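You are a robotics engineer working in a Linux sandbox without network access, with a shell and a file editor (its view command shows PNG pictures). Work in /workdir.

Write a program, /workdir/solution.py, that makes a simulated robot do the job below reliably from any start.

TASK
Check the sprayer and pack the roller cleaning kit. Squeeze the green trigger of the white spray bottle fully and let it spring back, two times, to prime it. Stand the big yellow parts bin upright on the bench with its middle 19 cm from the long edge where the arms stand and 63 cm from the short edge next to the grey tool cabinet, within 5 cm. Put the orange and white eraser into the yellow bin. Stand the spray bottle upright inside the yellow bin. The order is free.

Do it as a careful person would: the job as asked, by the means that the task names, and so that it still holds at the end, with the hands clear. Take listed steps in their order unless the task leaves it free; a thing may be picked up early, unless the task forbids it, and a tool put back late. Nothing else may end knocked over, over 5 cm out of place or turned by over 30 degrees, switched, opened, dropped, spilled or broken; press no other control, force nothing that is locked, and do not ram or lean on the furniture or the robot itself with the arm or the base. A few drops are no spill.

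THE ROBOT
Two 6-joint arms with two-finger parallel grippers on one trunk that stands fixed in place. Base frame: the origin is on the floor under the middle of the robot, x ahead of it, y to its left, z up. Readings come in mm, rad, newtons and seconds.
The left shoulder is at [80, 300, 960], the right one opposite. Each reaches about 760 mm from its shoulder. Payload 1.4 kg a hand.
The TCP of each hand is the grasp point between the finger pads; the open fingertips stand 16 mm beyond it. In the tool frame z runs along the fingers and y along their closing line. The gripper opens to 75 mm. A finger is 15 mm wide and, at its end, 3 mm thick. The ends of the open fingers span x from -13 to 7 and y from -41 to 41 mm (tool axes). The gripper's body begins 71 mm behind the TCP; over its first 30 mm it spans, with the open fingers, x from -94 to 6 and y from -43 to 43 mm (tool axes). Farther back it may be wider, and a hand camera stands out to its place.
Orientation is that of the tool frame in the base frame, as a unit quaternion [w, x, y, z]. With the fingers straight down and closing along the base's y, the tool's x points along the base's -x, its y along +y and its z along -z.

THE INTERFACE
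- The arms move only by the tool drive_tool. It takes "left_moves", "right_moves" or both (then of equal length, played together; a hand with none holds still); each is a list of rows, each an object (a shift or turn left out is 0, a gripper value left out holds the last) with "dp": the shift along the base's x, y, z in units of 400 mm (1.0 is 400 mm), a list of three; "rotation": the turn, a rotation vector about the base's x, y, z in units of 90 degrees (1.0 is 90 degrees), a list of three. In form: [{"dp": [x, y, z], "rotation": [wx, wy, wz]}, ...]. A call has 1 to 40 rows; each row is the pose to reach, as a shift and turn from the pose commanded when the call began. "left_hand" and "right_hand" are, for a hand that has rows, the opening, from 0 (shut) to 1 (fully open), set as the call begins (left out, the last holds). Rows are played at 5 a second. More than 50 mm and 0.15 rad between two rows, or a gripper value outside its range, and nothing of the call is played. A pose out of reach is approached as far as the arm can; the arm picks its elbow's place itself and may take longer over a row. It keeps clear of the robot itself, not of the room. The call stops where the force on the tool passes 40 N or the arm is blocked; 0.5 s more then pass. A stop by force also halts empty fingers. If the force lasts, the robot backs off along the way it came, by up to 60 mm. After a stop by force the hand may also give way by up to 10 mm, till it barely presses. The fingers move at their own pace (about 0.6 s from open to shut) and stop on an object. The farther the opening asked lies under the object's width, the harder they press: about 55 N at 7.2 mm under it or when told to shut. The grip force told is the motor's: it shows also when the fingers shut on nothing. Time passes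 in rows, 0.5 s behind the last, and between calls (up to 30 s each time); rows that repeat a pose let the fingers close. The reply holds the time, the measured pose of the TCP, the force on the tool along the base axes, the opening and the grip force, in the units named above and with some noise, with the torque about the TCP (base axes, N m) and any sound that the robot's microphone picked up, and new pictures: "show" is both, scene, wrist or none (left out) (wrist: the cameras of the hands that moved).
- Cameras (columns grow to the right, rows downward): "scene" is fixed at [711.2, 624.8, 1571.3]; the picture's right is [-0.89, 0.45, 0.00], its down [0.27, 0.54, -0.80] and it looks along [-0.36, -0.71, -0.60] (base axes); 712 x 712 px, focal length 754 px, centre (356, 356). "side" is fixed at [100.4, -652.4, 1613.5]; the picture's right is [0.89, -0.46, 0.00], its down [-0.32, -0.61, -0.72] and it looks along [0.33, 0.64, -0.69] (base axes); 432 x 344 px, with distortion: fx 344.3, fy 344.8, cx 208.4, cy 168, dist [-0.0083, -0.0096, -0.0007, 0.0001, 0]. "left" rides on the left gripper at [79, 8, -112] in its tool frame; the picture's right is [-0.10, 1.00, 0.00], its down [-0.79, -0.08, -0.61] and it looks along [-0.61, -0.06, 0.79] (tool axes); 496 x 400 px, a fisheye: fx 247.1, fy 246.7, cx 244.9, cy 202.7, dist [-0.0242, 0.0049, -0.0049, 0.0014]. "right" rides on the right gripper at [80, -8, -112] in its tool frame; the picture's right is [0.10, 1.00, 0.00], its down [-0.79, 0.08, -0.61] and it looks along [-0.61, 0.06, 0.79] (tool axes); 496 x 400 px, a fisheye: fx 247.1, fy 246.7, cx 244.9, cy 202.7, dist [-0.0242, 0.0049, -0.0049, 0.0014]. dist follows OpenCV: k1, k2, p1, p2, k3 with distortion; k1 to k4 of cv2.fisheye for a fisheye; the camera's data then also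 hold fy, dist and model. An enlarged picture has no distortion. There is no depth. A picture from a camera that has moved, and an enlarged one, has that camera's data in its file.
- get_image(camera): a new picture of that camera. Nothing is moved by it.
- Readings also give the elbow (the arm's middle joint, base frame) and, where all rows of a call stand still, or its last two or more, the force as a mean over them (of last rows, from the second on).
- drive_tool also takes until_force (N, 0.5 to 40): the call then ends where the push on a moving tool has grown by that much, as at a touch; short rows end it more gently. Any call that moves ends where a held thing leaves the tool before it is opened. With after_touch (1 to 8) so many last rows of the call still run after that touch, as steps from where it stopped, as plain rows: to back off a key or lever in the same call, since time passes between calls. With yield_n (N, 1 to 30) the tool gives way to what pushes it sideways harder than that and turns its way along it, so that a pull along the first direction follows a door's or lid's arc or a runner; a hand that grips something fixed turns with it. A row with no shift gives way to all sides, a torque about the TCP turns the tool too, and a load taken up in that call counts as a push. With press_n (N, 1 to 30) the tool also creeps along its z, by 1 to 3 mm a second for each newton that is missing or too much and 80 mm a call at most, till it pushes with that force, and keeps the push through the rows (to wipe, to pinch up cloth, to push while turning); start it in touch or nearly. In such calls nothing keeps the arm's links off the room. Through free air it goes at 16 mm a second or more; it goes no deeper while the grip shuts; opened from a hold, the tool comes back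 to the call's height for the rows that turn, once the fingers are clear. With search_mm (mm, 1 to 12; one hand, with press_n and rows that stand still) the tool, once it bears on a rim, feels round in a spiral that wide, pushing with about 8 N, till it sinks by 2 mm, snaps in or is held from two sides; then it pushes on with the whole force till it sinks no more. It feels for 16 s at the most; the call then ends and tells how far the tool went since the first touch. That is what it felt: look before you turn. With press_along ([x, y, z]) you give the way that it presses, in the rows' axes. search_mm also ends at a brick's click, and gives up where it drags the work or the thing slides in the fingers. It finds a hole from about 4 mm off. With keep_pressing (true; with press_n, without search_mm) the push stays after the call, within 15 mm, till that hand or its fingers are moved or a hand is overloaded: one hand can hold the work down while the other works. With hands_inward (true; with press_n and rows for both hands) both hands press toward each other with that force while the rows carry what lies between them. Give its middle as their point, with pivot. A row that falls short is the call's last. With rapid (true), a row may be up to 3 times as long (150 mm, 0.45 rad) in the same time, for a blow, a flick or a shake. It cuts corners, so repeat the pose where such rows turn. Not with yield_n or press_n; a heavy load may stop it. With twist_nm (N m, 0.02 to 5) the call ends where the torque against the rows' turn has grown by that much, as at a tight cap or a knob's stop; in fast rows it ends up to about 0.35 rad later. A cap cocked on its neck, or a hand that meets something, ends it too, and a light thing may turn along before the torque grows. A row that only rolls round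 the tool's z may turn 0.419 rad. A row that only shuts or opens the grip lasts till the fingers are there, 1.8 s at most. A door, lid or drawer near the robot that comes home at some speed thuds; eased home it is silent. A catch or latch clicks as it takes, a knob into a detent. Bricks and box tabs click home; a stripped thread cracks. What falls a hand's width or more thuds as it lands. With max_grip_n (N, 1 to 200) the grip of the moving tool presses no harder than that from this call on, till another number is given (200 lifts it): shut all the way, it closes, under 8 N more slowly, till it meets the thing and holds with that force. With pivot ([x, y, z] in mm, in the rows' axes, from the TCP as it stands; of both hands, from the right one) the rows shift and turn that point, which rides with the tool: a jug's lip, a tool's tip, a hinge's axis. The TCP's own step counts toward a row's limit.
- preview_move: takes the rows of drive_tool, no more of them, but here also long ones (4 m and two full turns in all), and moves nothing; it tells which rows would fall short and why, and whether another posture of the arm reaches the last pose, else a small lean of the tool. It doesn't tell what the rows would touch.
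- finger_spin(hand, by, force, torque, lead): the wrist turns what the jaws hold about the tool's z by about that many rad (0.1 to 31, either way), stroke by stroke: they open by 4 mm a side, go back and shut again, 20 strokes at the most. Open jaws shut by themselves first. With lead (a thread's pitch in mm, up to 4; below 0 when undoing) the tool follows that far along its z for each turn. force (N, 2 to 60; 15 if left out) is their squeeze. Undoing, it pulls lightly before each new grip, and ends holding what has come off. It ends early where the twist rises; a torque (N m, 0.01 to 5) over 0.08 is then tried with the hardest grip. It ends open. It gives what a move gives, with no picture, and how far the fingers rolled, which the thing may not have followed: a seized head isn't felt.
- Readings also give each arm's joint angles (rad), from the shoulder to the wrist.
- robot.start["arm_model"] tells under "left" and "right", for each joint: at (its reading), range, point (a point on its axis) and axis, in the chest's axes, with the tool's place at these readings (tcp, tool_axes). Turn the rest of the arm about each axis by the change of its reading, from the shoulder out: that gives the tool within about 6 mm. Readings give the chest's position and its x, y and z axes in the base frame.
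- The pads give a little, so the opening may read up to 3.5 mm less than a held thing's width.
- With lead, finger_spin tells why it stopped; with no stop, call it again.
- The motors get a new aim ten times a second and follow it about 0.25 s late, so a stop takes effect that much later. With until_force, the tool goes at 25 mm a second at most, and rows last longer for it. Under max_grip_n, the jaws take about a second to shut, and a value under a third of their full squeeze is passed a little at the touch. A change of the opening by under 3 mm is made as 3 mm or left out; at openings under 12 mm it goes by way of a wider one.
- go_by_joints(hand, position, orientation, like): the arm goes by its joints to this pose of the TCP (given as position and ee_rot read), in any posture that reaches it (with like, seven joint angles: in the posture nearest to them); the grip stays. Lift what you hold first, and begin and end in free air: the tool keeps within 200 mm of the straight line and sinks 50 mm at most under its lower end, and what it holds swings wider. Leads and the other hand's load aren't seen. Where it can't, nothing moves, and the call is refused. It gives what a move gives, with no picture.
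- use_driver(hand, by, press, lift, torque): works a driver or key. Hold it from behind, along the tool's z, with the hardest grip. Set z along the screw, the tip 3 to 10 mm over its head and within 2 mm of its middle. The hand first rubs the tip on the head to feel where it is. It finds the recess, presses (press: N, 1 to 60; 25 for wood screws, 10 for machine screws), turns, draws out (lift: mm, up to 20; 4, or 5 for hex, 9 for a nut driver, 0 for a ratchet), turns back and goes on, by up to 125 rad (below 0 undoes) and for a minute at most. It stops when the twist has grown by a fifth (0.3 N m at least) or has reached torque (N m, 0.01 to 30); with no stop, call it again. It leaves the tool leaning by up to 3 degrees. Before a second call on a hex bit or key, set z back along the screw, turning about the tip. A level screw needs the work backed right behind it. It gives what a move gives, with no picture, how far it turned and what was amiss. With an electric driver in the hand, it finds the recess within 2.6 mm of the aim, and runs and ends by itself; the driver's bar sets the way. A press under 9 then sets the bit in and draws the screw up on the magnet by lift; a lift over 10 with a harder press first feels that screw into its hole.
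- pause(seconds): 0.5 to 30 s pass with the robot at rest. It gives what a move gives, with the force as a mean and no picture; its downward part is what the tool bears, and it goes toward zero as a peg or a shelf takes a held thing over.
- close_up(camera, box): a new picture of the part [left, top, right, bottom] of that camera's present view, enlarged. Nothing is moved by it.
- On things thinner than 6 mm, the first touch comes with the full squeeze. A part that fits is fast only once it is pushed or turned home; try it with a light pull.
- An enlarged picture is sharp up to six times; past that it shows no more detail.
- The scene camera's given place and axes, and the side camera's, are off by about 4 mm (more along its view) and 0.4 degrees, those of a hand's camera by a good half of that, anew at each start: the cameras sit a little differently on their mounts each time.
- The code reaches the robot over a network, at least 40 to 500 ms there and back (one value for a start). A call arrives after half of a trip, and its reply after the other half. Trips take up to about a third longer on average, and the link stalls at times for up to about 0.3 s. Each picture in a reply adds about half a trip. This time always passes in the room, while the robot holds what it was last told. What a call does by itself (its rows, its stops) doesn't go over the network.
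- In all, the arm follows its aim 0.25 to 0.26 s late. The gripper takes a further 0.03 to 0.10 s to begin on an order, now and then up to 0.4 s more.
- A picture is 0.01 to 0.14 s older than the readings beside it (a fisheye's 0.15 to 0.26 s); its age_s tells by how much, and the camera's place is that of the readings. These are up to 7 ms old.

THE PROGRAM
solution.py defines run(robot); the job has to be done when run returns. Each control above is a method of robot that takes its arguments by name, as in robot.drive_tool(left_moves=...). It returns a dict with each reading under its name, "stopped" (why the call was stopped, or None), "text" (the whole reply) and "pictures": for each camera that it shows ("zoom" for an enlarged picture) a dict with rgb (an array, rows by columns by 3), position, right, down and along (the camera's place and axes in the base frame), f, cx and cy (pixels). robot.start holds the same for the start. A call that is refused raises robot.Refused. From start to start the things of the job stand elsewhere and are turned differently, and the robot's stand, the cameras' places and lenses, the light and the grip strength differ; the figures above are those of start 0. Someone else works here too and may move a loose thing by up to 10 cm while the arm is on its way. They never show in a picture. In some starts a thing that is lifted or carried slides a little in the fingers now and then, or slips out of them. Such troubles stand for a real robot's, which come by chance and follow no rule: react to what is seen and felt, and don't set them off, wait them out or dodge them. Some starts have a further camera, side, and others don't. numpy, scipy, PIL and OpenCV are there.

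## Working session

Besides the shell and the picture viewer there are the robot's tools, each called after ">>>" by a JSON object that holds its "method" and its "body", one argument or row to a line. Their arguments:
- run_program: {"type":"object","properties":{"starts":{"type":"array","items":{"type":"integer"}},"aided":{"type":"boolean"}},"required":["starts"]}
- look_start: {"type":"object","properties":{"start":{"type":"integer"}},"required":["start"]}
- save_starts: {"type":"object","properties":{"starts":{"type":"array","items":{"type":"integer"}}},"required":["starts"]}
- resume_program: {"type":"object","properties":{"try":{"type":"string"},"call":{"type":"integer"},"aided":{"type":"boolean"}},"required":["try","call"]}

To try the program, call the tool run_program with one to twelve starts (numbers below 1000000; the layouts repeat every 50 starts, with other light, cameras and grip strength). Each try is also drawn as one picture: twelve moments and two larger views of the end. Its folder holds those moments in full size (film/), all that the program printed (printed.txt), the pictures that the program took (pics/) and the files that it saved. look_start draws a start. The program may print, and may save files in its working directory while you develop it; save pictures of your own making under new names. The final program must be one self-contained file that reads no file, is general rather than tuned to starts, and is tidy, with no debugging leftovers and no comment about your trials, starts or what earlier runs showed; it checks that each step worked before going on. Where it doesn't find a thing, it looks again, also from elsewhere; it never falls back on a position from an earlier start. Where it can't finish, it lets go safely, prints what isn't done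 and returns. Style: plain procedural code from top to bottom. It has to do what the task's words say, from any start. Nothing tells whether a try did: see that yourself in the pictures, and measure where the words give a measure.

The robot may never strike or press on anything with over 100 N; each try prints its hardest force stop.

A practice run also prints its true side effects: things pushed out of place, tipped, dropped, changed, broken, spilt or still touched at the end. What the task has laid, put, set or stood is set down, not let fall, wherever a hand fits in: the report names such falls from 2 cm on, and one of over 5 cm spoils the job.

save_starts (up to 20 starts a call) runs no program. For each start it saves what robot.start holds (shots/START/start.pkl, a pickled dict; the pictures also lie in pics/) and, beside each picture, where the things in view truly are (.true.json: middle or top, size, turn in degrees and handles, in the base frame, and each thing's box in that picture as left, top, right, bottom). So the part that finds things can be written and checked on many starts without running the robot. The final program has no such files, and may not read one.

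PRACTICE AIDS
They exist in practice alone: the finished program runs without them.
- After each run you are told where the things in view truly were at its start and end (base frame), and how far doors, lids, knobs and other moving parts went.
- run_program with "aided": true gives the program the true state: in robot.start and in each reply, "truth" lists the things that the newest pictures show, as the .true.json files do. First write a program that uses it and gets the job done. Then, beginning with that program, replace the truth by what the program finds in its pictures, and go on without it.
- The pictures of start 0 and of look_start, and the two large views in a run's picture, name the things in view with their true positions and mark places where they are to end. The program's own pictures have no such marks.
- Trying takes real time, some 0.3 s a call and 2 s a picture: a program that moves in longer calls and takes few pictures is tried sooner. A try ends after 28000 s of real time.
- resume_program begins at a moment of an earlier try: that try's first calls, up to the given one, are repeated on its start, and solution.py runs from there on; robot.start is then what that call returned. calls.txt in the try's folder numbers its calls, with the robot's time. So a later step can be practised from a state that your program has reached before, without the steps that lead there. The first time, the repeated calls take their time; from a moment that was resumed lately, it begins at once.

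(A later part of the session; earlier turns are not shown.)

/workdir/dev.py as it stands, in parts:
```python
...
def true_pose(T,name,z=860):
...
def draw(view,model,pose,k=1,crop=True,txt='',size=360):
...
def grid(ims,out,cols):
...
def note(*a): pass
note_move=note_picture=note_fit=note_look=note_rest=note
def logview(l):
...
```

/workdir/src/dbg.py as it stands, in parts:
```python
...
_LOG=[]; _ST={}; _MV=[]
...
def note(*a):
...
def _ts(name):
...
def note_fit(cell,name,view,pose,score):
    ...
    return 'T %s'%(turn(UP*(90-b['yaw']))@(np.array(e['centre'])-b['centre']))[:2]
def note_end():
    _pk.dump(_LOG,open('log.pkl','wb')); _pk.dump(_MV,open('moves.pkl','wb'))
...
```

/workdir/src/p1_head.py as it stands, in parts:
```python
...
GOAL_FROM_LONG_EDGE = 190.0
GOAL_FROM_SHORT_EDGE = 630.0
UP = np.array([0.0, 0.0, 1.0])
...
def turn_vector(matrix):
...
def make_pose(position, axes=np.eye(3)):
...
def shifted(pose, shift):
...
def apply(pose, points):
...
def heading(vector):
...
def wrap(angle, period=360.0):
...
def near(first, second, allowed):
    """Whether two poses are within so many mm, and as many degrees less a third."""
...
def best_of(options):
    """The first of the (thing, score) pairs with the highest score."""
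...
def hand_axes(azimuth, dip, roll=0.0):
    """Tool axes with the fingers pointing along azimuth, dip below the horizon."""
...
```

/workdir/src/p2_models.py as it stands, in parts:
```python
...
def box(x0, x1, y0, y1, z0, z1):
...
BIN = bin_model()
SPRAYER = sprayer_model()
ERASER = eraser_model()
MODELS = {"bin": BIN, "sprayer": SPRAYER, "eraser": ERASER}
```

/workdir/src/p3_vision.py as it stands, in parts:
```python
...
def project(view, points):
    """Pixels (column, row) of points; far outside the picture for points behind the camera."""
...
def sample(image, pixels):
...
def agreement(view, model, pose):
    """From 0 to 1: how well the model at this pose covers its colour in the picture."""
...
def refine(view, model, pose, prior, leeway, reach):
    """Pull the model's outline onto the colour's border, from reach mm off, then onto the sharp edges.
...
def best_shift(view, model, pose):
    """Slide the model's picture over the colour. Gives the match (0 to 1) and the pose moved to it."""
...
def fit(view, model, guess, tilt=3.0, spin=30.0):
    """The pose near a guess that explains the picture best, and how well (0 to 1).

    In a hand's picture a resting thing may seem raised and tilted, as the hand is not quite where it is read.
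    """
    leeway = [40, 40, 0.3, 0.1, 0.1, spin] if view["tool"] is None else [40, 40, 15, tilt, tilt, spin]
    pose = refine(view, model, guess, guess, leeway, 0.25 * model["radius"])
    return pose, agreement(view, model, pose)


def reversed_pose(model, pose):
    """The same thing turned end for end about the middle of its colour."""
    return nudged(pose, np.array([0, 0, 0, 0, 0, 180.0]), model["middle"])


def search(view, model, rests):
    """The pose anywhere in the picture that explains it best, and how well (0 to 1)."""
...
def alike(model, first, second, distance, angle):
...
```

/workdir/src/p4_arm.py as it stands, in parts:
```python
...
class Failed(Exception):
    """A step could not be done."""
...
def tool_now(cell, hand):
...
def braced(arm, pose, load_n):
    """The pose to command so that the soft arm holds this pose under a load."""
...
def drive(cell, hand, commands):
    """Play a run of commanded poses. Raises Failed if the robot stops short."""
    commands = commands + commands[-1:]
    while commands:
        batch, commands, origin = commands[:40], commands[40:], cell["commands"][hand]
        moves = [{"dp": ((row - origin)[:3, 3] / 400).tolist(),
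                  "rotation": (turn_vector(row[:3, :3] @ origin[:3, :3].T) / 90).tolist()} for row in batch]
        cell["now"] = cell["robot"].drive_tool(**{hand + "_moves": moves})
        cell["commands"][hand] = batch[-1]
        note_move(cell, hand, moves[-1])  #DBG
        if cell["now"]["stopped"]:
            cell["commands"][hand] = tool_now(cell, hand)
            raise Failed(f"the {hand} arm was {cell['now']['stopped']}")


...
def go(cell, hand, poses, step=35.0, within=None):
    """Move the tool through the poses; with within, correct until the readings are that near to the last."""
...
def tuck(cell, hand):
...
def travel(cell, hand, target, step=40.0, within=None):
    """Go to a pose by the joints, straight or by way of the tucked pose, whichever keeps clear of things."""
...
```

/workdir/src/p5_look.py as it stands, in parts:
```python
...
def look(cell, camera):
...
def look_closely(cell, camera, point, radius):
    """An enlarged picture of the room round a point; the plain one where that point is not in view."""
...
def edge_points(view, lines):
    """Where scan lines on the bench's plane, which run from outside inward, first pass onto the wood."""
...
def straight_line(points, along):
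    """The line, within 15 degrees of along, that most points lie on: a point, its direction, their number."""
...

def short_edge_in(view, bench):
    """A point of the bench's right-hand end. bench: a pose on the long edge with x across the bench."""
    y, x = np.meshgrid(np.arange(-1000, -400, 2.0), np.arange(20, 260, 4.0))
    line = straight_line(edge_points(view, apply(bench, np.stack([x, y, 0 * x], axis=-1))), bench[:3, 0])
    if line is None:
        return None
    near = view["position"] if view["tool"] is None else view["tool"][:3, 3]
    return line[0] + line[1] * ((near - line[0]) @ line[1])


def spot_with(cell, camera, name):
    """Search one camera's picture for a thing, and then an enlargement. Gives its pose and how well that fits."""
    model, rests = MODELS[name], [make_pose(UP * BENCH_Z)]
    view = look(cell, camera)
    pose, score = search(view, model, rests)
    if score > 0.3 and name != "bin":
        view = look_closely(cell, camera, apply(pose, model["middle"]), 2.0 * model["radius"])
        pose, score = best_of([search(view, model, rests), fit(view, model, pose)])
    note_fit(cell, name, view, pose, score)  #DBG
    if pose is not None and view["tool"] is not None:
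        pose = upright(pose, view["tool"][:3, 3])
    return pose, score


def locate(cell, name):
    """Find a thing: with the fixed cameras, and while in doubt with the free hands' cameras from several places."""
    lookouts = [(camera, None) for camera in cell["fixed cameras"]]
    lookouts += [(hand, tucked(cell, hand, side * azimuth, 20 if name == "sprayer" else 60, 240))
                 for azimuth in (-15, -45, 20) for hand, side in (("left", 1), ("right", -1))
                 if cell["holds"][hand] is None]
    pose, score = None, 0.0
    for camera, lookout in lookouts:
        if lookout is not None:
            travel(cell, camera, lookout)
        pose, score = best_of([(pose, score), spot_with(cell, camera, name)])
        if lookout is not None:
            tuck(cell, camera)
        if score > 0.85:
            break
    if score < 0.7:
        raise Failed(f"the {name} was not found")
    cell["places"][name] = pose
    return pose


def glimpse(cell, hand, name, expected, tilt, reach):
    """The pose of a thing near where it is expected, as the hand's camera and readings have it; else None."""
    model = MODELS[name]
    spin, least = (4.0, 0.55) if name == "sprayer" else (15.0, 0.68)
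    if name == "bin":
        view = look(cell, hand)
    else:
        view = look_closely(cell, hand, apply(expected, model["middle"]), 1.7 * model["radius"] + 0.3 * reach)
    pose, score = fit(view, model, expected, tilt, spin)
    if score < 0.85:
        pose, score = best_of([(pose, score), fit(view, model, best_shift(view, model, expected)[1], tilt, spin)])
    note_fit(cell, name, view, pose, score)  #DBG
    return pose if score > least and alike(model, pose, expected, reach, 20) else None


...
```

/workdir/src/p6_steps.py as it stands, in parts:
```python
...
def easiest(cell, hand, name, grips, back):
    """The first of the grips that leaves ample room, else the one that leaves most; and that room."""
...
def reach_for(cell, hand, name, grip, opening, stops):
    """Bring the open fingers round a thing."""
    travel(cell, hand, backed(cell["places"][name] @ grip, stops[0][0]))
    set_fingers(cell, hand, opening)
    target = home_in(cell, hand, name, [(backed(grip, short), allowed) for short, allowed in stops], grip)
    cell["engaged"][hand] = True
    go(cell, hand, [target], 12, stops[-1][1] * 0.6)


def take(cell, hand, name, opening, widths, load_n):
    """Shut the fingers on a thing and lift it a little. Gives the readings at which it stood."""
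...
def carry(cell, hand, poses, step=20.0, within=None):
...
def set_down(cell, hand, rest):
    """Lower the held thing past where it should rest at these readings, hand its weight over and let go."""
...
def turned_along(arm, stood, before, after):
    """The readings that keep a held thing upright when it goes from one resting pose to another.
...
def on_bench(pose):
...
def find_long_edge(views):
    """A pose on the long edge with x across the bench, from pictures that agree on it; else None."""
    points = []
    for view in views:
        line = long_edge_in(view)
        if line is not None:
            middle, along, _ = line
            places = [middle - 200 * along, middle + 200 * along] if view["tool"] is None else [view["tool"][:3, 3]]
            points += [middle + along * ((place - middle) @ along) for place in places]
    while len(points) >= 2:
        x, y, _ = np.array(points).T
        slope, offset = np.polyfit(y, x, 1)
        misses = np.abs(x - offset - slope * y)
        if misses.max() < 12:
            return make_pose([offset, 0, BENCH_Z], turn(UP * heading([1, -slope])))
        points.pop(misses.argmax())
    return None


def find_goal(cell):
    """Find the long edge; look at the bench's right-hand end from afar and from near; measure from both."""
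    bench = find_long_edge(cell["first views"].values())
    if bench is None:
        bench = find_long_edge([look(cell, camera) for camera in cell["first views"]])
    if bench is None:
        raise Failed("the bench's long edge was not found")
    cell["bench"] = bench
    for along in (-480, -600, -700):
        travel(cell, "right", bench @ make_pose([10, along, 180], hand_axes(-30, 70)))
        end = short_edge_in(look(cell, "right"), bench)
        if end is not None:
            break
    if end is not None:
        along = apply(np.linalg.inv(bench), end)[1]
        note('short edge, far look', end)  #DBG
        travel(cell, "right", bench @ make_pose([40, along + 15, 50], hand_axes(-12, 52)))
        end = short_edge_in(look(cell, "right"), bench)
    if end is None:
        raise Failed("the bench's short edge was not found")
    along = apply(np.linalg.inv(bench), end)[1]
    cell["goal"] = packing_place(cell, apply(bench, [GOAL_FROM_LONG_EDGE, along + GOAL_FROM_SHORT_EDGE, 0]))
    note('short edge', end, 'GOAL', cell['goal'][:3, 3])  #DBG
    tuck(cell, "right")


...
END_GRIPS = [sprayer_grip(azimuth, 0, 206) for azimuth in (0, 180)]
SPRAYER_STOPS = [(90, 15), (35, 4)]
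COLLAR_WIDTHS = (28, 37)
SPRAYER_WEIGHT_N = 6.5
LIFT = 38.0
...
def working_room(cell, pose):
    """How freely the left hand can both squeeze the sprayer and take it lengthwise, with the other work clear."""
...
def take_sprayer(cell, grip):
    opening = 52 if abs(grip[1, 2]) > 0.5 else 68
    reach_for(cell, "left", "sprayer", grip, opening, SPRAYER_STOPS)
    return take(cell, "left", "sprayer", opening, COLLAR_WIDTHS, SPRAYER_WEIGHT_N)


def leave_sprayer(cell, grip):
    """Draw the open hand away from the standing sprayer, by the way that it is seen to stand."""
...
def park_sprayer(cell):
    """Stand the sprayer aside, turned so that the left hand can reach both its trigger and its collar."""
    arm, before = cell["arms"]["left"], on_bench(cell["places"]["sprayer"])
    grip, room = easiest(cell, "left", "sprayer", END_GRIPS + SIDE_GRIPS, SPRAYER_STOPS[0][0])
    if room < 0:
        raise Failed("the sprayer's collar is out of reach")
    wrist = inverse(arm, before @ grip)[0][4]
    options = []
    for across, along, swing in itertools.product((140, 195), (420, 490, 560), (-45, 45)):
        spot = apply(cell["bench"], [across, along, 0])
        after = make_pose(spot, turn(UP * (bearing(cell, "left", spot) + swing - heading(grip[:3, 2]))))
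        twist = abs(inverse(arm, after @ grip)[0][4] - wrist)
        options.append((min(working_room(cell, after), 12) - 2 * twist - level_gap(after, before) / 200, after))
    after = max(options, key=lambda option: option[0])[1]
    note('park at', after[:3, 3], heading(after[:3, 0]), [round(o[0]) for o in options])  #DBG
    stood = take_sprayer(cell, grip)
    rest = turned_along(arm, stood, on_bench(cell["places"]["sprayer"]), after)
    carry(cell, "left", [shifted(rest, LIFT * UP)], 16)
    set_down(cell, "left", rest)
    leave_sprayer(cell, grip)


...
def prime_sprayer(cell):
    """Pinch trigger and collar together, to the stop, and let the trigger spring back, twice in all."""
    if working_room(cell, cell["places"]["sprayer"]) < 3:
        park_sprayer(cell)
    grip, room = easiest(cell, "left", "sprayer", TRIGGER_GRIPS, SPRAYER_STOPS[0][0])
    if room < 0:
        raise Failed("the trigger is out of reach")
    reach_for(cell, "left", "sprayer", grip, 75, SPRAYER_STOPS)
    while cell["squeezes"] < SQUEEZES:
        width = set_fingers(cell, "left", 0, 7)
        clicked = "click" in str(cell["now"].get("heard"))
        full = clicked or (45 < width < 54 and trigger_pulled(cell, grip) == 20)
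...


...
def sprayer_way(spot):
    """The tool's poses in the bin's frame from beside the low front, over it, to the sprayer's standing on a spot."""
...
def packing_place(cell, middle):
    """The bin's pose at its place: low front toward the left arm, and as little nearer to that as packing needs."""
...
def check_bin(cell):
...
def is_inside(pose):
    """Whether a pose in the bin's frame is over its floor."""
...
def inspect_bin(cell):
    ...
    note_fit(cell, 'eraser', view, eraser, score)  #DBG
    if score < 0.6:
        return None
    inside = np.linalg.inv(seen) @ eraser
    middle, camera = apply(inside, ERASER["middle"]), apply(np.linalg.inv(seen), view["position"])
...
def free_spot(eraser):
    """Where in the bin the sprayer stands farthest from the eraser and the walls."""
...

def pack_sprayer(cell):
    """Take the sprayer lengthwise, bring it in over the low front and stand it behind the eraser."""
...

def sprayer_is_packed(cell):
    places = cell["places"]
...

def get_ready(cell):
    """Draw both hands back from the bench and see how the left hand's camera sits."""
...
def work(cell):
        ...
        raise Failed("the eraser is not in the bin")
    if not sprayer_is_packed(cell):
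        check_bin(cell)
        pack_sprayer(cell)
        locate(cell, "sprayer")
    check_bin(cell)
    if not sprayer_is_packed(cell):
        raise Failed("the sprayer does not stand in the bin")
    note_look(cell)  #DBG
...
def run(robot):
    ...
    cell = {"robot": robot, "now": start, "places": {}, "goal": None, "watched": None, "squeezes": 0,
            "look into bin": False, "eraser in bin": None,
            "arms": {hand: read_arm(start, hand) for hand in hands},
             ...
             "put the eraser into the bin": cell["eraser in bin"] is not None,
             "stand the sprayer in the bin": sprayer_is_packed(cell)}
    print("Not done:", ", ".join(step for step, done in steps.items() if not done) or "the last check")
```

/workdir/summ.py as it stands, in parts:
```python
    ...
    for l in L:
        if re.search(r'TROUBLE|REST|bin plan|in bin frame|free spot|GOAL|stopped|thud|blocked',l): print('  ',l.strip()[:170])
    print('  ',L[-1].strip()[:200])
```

View /workdir/v/f.png

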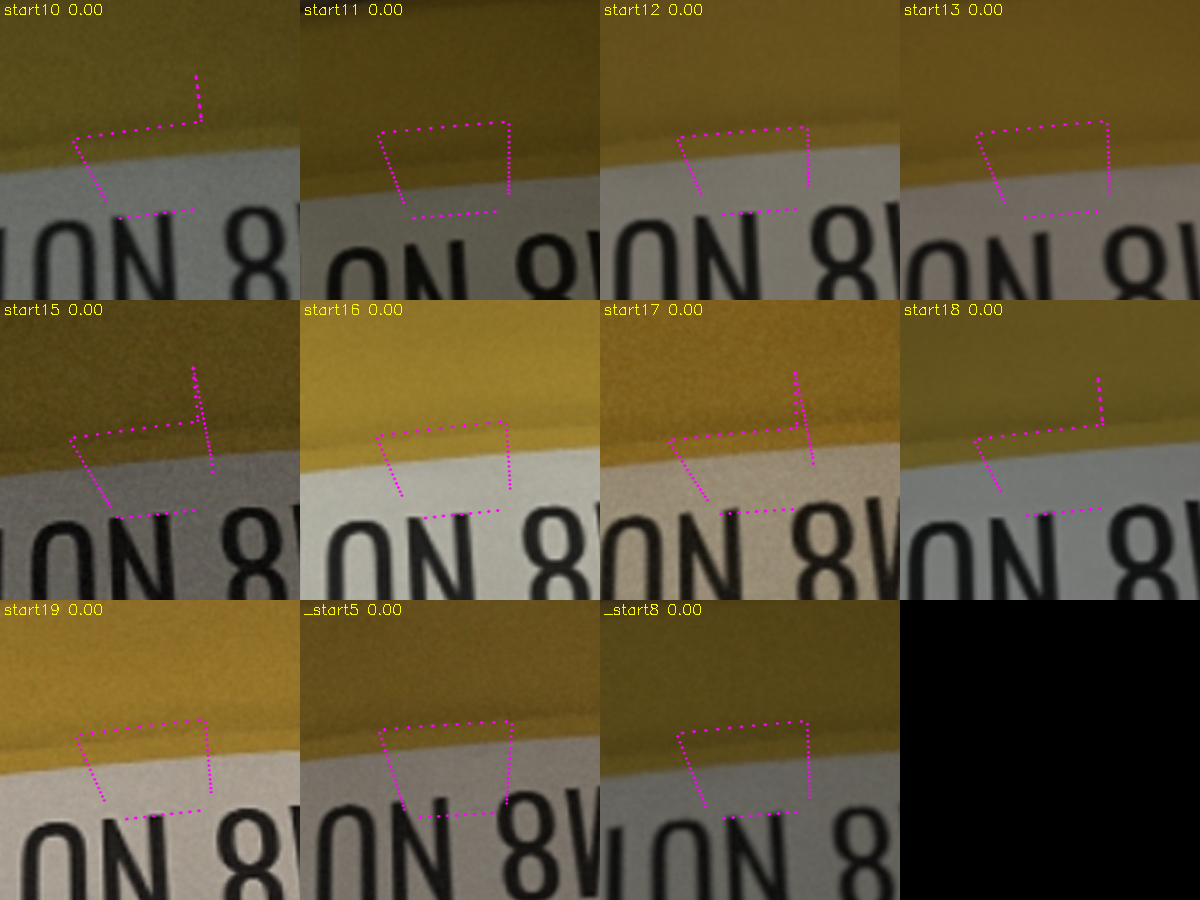

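```bash
cd /workdir && cat > t22.py <<'E'
from dev import *
import sys,re
ims=[]
for d in sorted(sum([glob.glob(a) for a in sys.argv[1:]],[])):
    L=pickle.load(open(d+'/log.pkl','rb')); out=d[5:]; n=0
    for i,l in enumerate(L):
        for name,p,sc in l['fits']:
            if name!='eraser' or p is None or 'eraser' not in l['truth'] or n>=3: continue
            n+=1
            t=true_pose(l['truth'],'eraser'); v=logview(l)
            p,sc=fit(v,ERASER,p)
            q,sq=fit(v,ERASER,reversed_pose(ERASER,p))
            rev=abs(wrap(heading(p[:3,0])-heading(t[:3,0])))>90
            out+=' | %s %.2f/%.2f%s'%(l['name'],sc,sq,' REV' if rev else '')
            if (rev or sc-sq<0.05) and n<3: ims.append(draw(v,ERASER,p,txt='%s %s %.2f %.2f %s'%(d[-7:],l['name'],sc,sq,rev),size=300))
    print(out)
grid(ims[:12],'v/f.png',4)
E
python3 t22.py 'runs/011_*' 'runs/010_*'
```

```text
010_start1 | scene 0.98/0.96 | left 0.95/0.86 | left 0.95/0.86
010_start2 | scene 0.95/0.90 | left 0.96/0.90 | left 0.00/0.00
010_start3 | scene 0.94/0.88 | left 0.91/0.83 | left 0.90/0.82
010_start5 | scene 0.97/0.87 | left 0.94/0.87 | left 0.00/0.00
010_start6 | scene 0.95/0.86 | left 0.89/0.84 | left 0.93/0.86
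010_start9 | scene 0.98/0.90 | left 0.94/0.86 | left 0.94/0.85
011_start10 | scene 0.98/0.89 | left 0.95/0.88 | left 0.93/0.87
011_start11 | scene 0.96/0.85 | left 0.94/0.88 | left 0.93/0.81
011_start12 | scene 0.56/0.53 | side 0.57/0.60 | left 0.96/0.90
011_start13 | scene 0.97/0.92 | left 0.94/0.86 | left 0.94/0.87
011_start14 | scene 0.95/0.94 REV | scene 0.94/0.94 REV | scene 0.95/0.95 REV
011_start15 | scene 0.98/0.94 | left 0.95/0.86 | left 0.95/0.87
011_start16 | scene 0.96/0.90 | left 0.93/0.85 | left 0.94/0.82
011_start17 | scene 0.94/0.88 | left 0.90/0.81 | left 0.92/0.84
011_start18 | side 0.95/0.95 REV | left 0.86/0.94 REV | left 0.80/0.94 REV
011_start19 | scene 0.93/0.81 | left 0.94/0.85 | left 0.96/0.86
011_start5 | scene 0.97/0.87 | left 0.93/0.85 | left 0.95/0.87
011_start8 | scene 0.98/0.93 | left 0.95/0.86 | left 0.97/0.87
```

View /workdir/v/f.png

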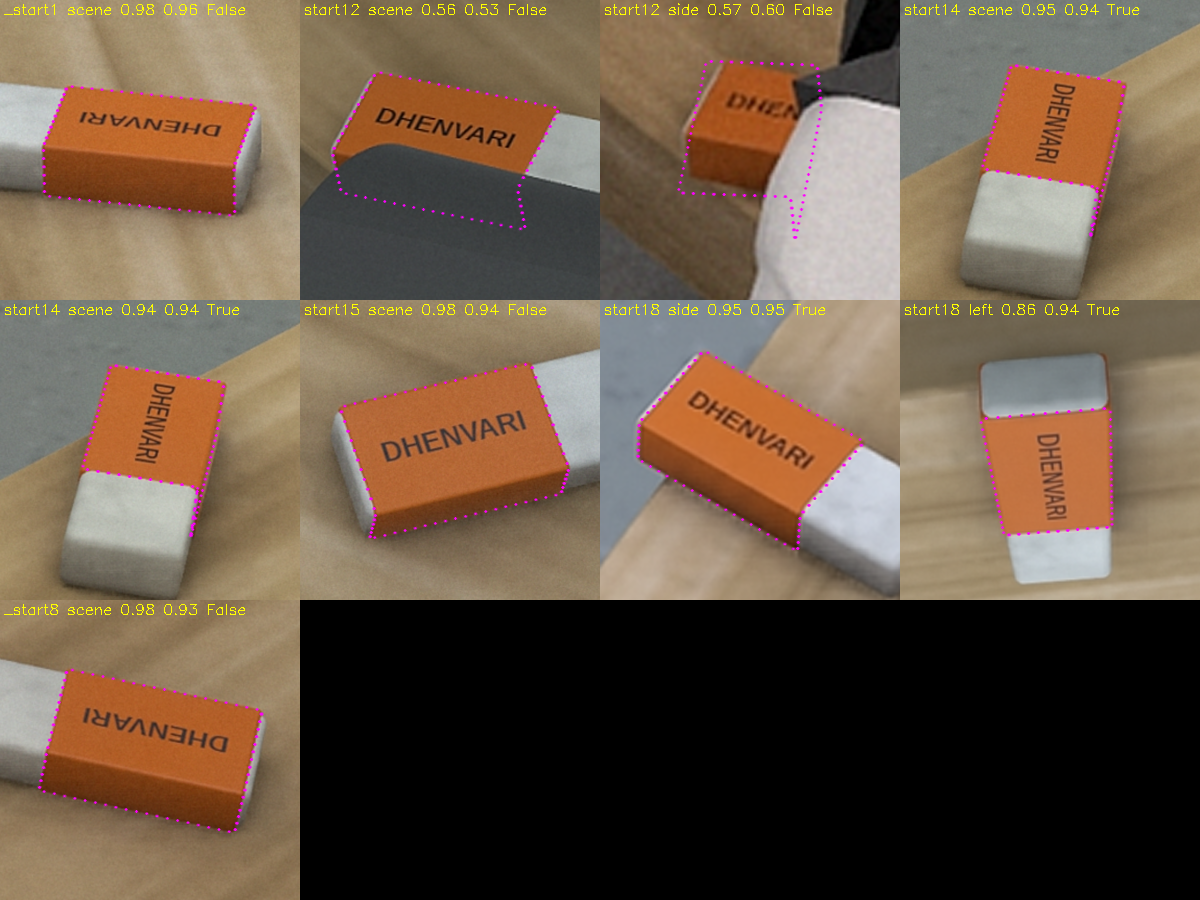

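```bash
cd /workdir && cat > ed.py <<'E'
def sub(f,a,b):
    f='/workdir/src/'+f; s=open(f).read(); assert s.count(a)==1,(f,a,s.count(a)); open(f,'w').write(s.replace(a,b))
def cut(f,a,b,new):
    f='/workdir/src/'+f; s=open(f).read(); assert s.count(a)==1,(f,a,s.count(a)); i=s.index(a); j=len(s) if b is None else s.index(b,i+1); open(f,'w').write(s[:i]+new+s[j:])
E
python3 - <<'E'
from ed import *
sub('p4_arm.py','''        cell["commands"][hand] = batch[-1]
''','''        cell["commands"][hand] = batch[-1]
        if any("out of reach" in reading for reading in cell["now"]):
            cell["commands"][hand] = braced(cell["arms"][hand], tool_now(cell, hand), cell["loads"][hand])
            note('OUT OF REACH', [v for k, v in cell["now"].items() if "out of reach" in k])  #DBG
''')
sub('p3_vision.py','''    pose = refine(view, model, guess, guess, leeway, 0.25 * model["radius"])
    return pose, agreement(view, model, pose)
''','''    pose = refine(view, model, guess, guess, leeway, 0.25 * model["radius"])
    if model is ERASER:
        pose = best_of([(way, whiteness_of_end(view, way)) for way in (pose, reversed_pose(model, pose))])[0]
    return pose, agreement(view, model, pose)


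def whiteness_of_end(view, pose):
    """How much blue the picture has where the eraser's bare end should be."""
    return sample(view["smooth"][..., 2], project(view, apply(pose, [box(13, 27, -6, 6, 11, 12)]))).mean()
''')
cut('p5_look.py','def short_edge_in','def spot_with','''def short_edge_in(view, bench):
    """The bench's right-hand end. bench: a pose on the long edge with x across the bench."""
    y, x = np.meshgrid(np.arange(-1000, -400, 2.0), np.arange(20, 260, 4.0))
    return straight_line(edge_points(view, apply(bench, np.stack([x, y, 0 * x], axis=-1))), bench[:3, 0])


def foot_on(line, point):
    middle, along, _ = line
    return middle + along * ((point - middle) @ along)


def trued(view, seen, known):
    """A hand's picture with its camera put where it must be for a thing seen in it to stand where it is known."""
    change = known @ np.linalg.inv(seen)
    return dict(view, position=apply(change, view["position"]), axes=view["axes"] @ change[:3, :3].T,
                tool=change @ view["tool"])


''')
sub('p5_look.py','''    pose, score = None, 0.0
    for camera, lookout in lookouts:
''','''    pose, score, first = None, 0.0, cell["misses"][name] // 2
    for camera, lookout in lookouts[first:] + lookouts[:first]:
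''')
sub('p5_look.py','''    """Find a thing: with the fixed cameras, and while in doubt with the free hands' cameras from several places."""''',
'''    """Find a thing: with the fixed cameras, and while in doubt with the free hands' cameras from several places.

    A thing that was missed again and again is looked for from elsewhere first.
    """''')
cut('p5_look.py','def glimpse','def aim','''def fit_near(view, model, expected, tilt, spin):
    found = fit(view, model, expected, tilt, spin)
    if found[1] > 0.85:
        return found
    return best_of([found, fit(view, model, best_shift(view, model, expected)[1], tilt, spin)])


def glimpse(cell, hand, name, expected, tilt, reach):
    """The pose of a thing near where it is expected, as the hand's camera and readings have it; else None."""
    model = MODELS[name]
    spin, least = (4.0, 0.55) if name == "sprayer" else (15.0, 0.68)
    if name == "bin":
        view = look(cell, hand)
    else:
        view = look_closely(cell, hand, apply(expected, model["middle"]), 1.7 * model["radius"] + 0.3 * reach)
    pose, score = fit_near(view, model, expected, tilt, spin)
    note_fit(cell, name, view, pose, score)  #DBG
    return pose if score > least and alike(model, pose, expected, reach, 30) else None


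def see_from_hand(cell, hand, name, expected, tilt=3.0, reach=60.0):
    pose = glimpse(cell, hand, name, expected, tilt, reach)
    if pose is None:
        cell["misses"][name] += 1
        raise Failed(f"the {name} is not where it was seen")
    return pose


''')
f='p6_steps.py'
sub(f,'''    go(cell, hand, [target], 12, stops[-1][1] * 0.6)
''','''    go(cell, hand, [target], 12, stops[-1][1] * 0.6)
    if not near(tool_now(cell, hand), target, 12):
        raise Failed(f"the {hand} hand did not get to the {name}")
''')
sub(f,'''            middle, along, _ = line
            places = [middle - 200 * along, middle + 200 * along] if view["tool"] is None else [view["tool"][:3, 3]]
            points += [middle + along * ((place - middle) @ along) for place in places]
''','''            middle, along, _ = line
            points += ([middle - 200 * along, middle + 200 * along] if view["tool"] is None
                       else [foot_on(line, view["tool"][:3, 3])])
''')
cut(f,'def find_goal','# -----','''def find_short_edge(cell, along):
    """A point of the bench's right-hand end, or None, as the right hand sees it from a place on the long edge.

    The bin in the same picture shows how the hand truly stands.
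    """
    travel(cell, "right", cell["bench"] @ make_pose([10, along, 180], hand_axes(-22, 70)))
    view = look(cell, "right")
    note_keep()  #DBG
    tuck(cell, "right")
    known = locate(cell, "bin")
    seen, score = fit_near(view, BIN, known, 4.0, 8.0)
    if score > 0.85 and alike(BIN, seen, known, 55, 12):
        view = trued(view, seen, known)
    line = short_edge_in(view, cell["bench"])
    note('short edge: bin score', score, (seen - known)[:3, 3], line)  #DBG
    return None if line is None else foot_on(line, known[:3, 3])


def find_goal(cell):
    """Find the bench's two edges and measure the bin's place from them."""
    bench = find_long_edge(cell["first views"].values())
    if bench is None:
        bench = find_long_edge([look(cell, camera) for camera in cell["first views"]])
    if bench is None:
        raise Failed("the bench's long edge was not found")
    cell["bench"] = bench
    for lookout in (-480, -580, -680):
        end = find_short_edge(cell, lookout)
        if end is not None:
            along = apply(np.linalg.inv(bench), end)[1] + GOAL_FROM_SHORT_EDGE
            cell["goal"] = packing_place(cell, apply(bench, [GOAL_FROM_LONG_EDGE, along, 0]))
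            note('short edge', end, 'GOAL', cell['goal'][:3, 3])  #DBG
            tuck(cell, "right")
            return
    raise Failed("the bench's short edge was not found")


''')
sub(f,'''    return take(cell, "left", "sprayer", opening, COLLAR_WIDTHS, SPRAYER_WEIGHT_N)
''','''    note_seat(cell, grip)  #DBG
    stood = take(cell, "left", "sprayer", opening, COLLAR_WIDTHS, SPRAYER_WEIGHT_N)
    note_seat(cell, grip)  #DBG
    level = cell["places"]["sprayer"] @ grip
    return stood if near(stood, level, 18) else level
''')
sub(f,'''    carry(cell, "left", [shifted(rest, LIFT * UP)], 16)
''','''    carry(cell, "left", [shifted(rest, LIFT * UP)], 16)
    note_seat(cell, grip)  #DBG
''')
sub(f,'''    if working_room(cell, cell["places"]["sprayer"]) < 3:
        park_sprayer(cell)
''','''    for needed in (5, 5, 2):
        if working_room(cell, cell["places"]["sprayer"]) < needed:
            park_sprayer(cell)
''')
sub(f,'''    if score < 0.6:
        return None
    inside''','''    if score < 0.45:
        return None
    inside''')
cut(f,'def pack_sprayer','# -----','''def sprayer_is_in_bin(cell):
    return is_inside(np.linalg.inv(cell["places"]["bin"]) @ cell["places"]["sprayer"])


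def pack_sprayer(cell):
    """Take the sprayer lengthwise, bring it in over the low front and stand it behind the eraser."""
    arm, spot, fell_in = cell["arms"]["left"], free_spot(cell["eraser in bin"]), sprayer_is_in_bin(cell)
    if not fell_in and easiest(cell, "left", "sprayer", END_GRIPS, SPRAYER_STOPS[0][0])[1] < 3:
        park_sprayer(cell)
    grip, _ = easiest(cell, "left", "sprayer", END_GRIPS, SPRAYER_STOPS[0][0])
    stood = take_sprayer(cell, grip)
    before = on_bench(cell["places"]["sprayer"])
    beside, *over, rest = (turned_along(arm, stood, before, cell["places"]["bin"] @ step @ np.linalg.inv(grip))
                           for step in sprayer_way(spot))
    if not fell_in:
        carry(cell, "left", [beside], 18)
        check_bin(cell)
        note_seat(cell, grip)  #DBG
        carry(cell, "left", over, 14, 10)
        note_seat(cell, grip)  #DBG
    set_down(cell, "left", rest)
    leave_sprayer(cell, grip)
    cell["sprayer packed"] = True
    tuck(cell, "left")


''')
cut(f,'def sprayer_is_packed','def get_ready','')
sub(f,'''    if not sprayer_is_packed(cell):
        check_bin(cell)
        pack_sprayer(cell)
        locate(cell, "sprayer")
    check_bin(cell)
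    if not sprayer_is_packed(cell):
        raise''','''    if not cell["sprayer packed"]:
        check_bin(cell)
        pack_sprayer(cell)
        locate(cell, "sprayer")
    check_bin(cell)
    if not sprayer_is_in_bin(cell):
        cell["sprayer packed"] = False
        raise''')
sub(f,'sprayer_is_packed(cell)}','cell["sprayer packed"]}')
sub(f,'''"look into bin": False, "eraser in bin": None,''','''"look into bin": False, "eraser in bin": None, "sprayer packed": False, "misses": dict.fromkeys(MODELS, 0),''')
sub('dbg.py','def note_end','''def note_keep(): pass
def note_seat(cell,grip):
    tool=tool_now(cell,'left'); e=tool@np.linalg.inv(grip)
    view=look_closely(cell,'left',apply(e,SPRAYER['middle']),1.9*SPRAYER['radius'])
    p,s=fit_near(view,SPRAYER,e,5,8); _LOG[-1]['fits'].append(('sprayer',p,s))
    rel=np.linalg.inv(e)@p
    note('  #%d'%(len(_LOG)-1),'SEAT s %.2f'%s,apply(rel,[0,0,212])-[0,0,212],turn_vector(rel[:3,:3]),'grip',grip[:2,2].round(),_ts('sprayer'))
def note_end''')
E
sed -i 's/^note_move=note_picture=/_inbin=note_keep=note_seat=note_move=note_picture=/' dev.py; sed -i "s/TROUBLE|REST/TROUBLE|OUT OF|SEAT|bin score|REST/" summ.py
python3 t22.py 'runs/011_start1[248]' ; python3 build.py dbg
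```

```text
011_start12 | scene 0.56/0.56 | side 0.55/0.62 REV | left 0.96/0.89
011_start14 | scene 0.94/0.94 | scene 0.95/0.94 | scene 0.95/0.95
011_start18 | side 0.94/0.95 | left 0.83/0.83 | left 0.82/0.82
```

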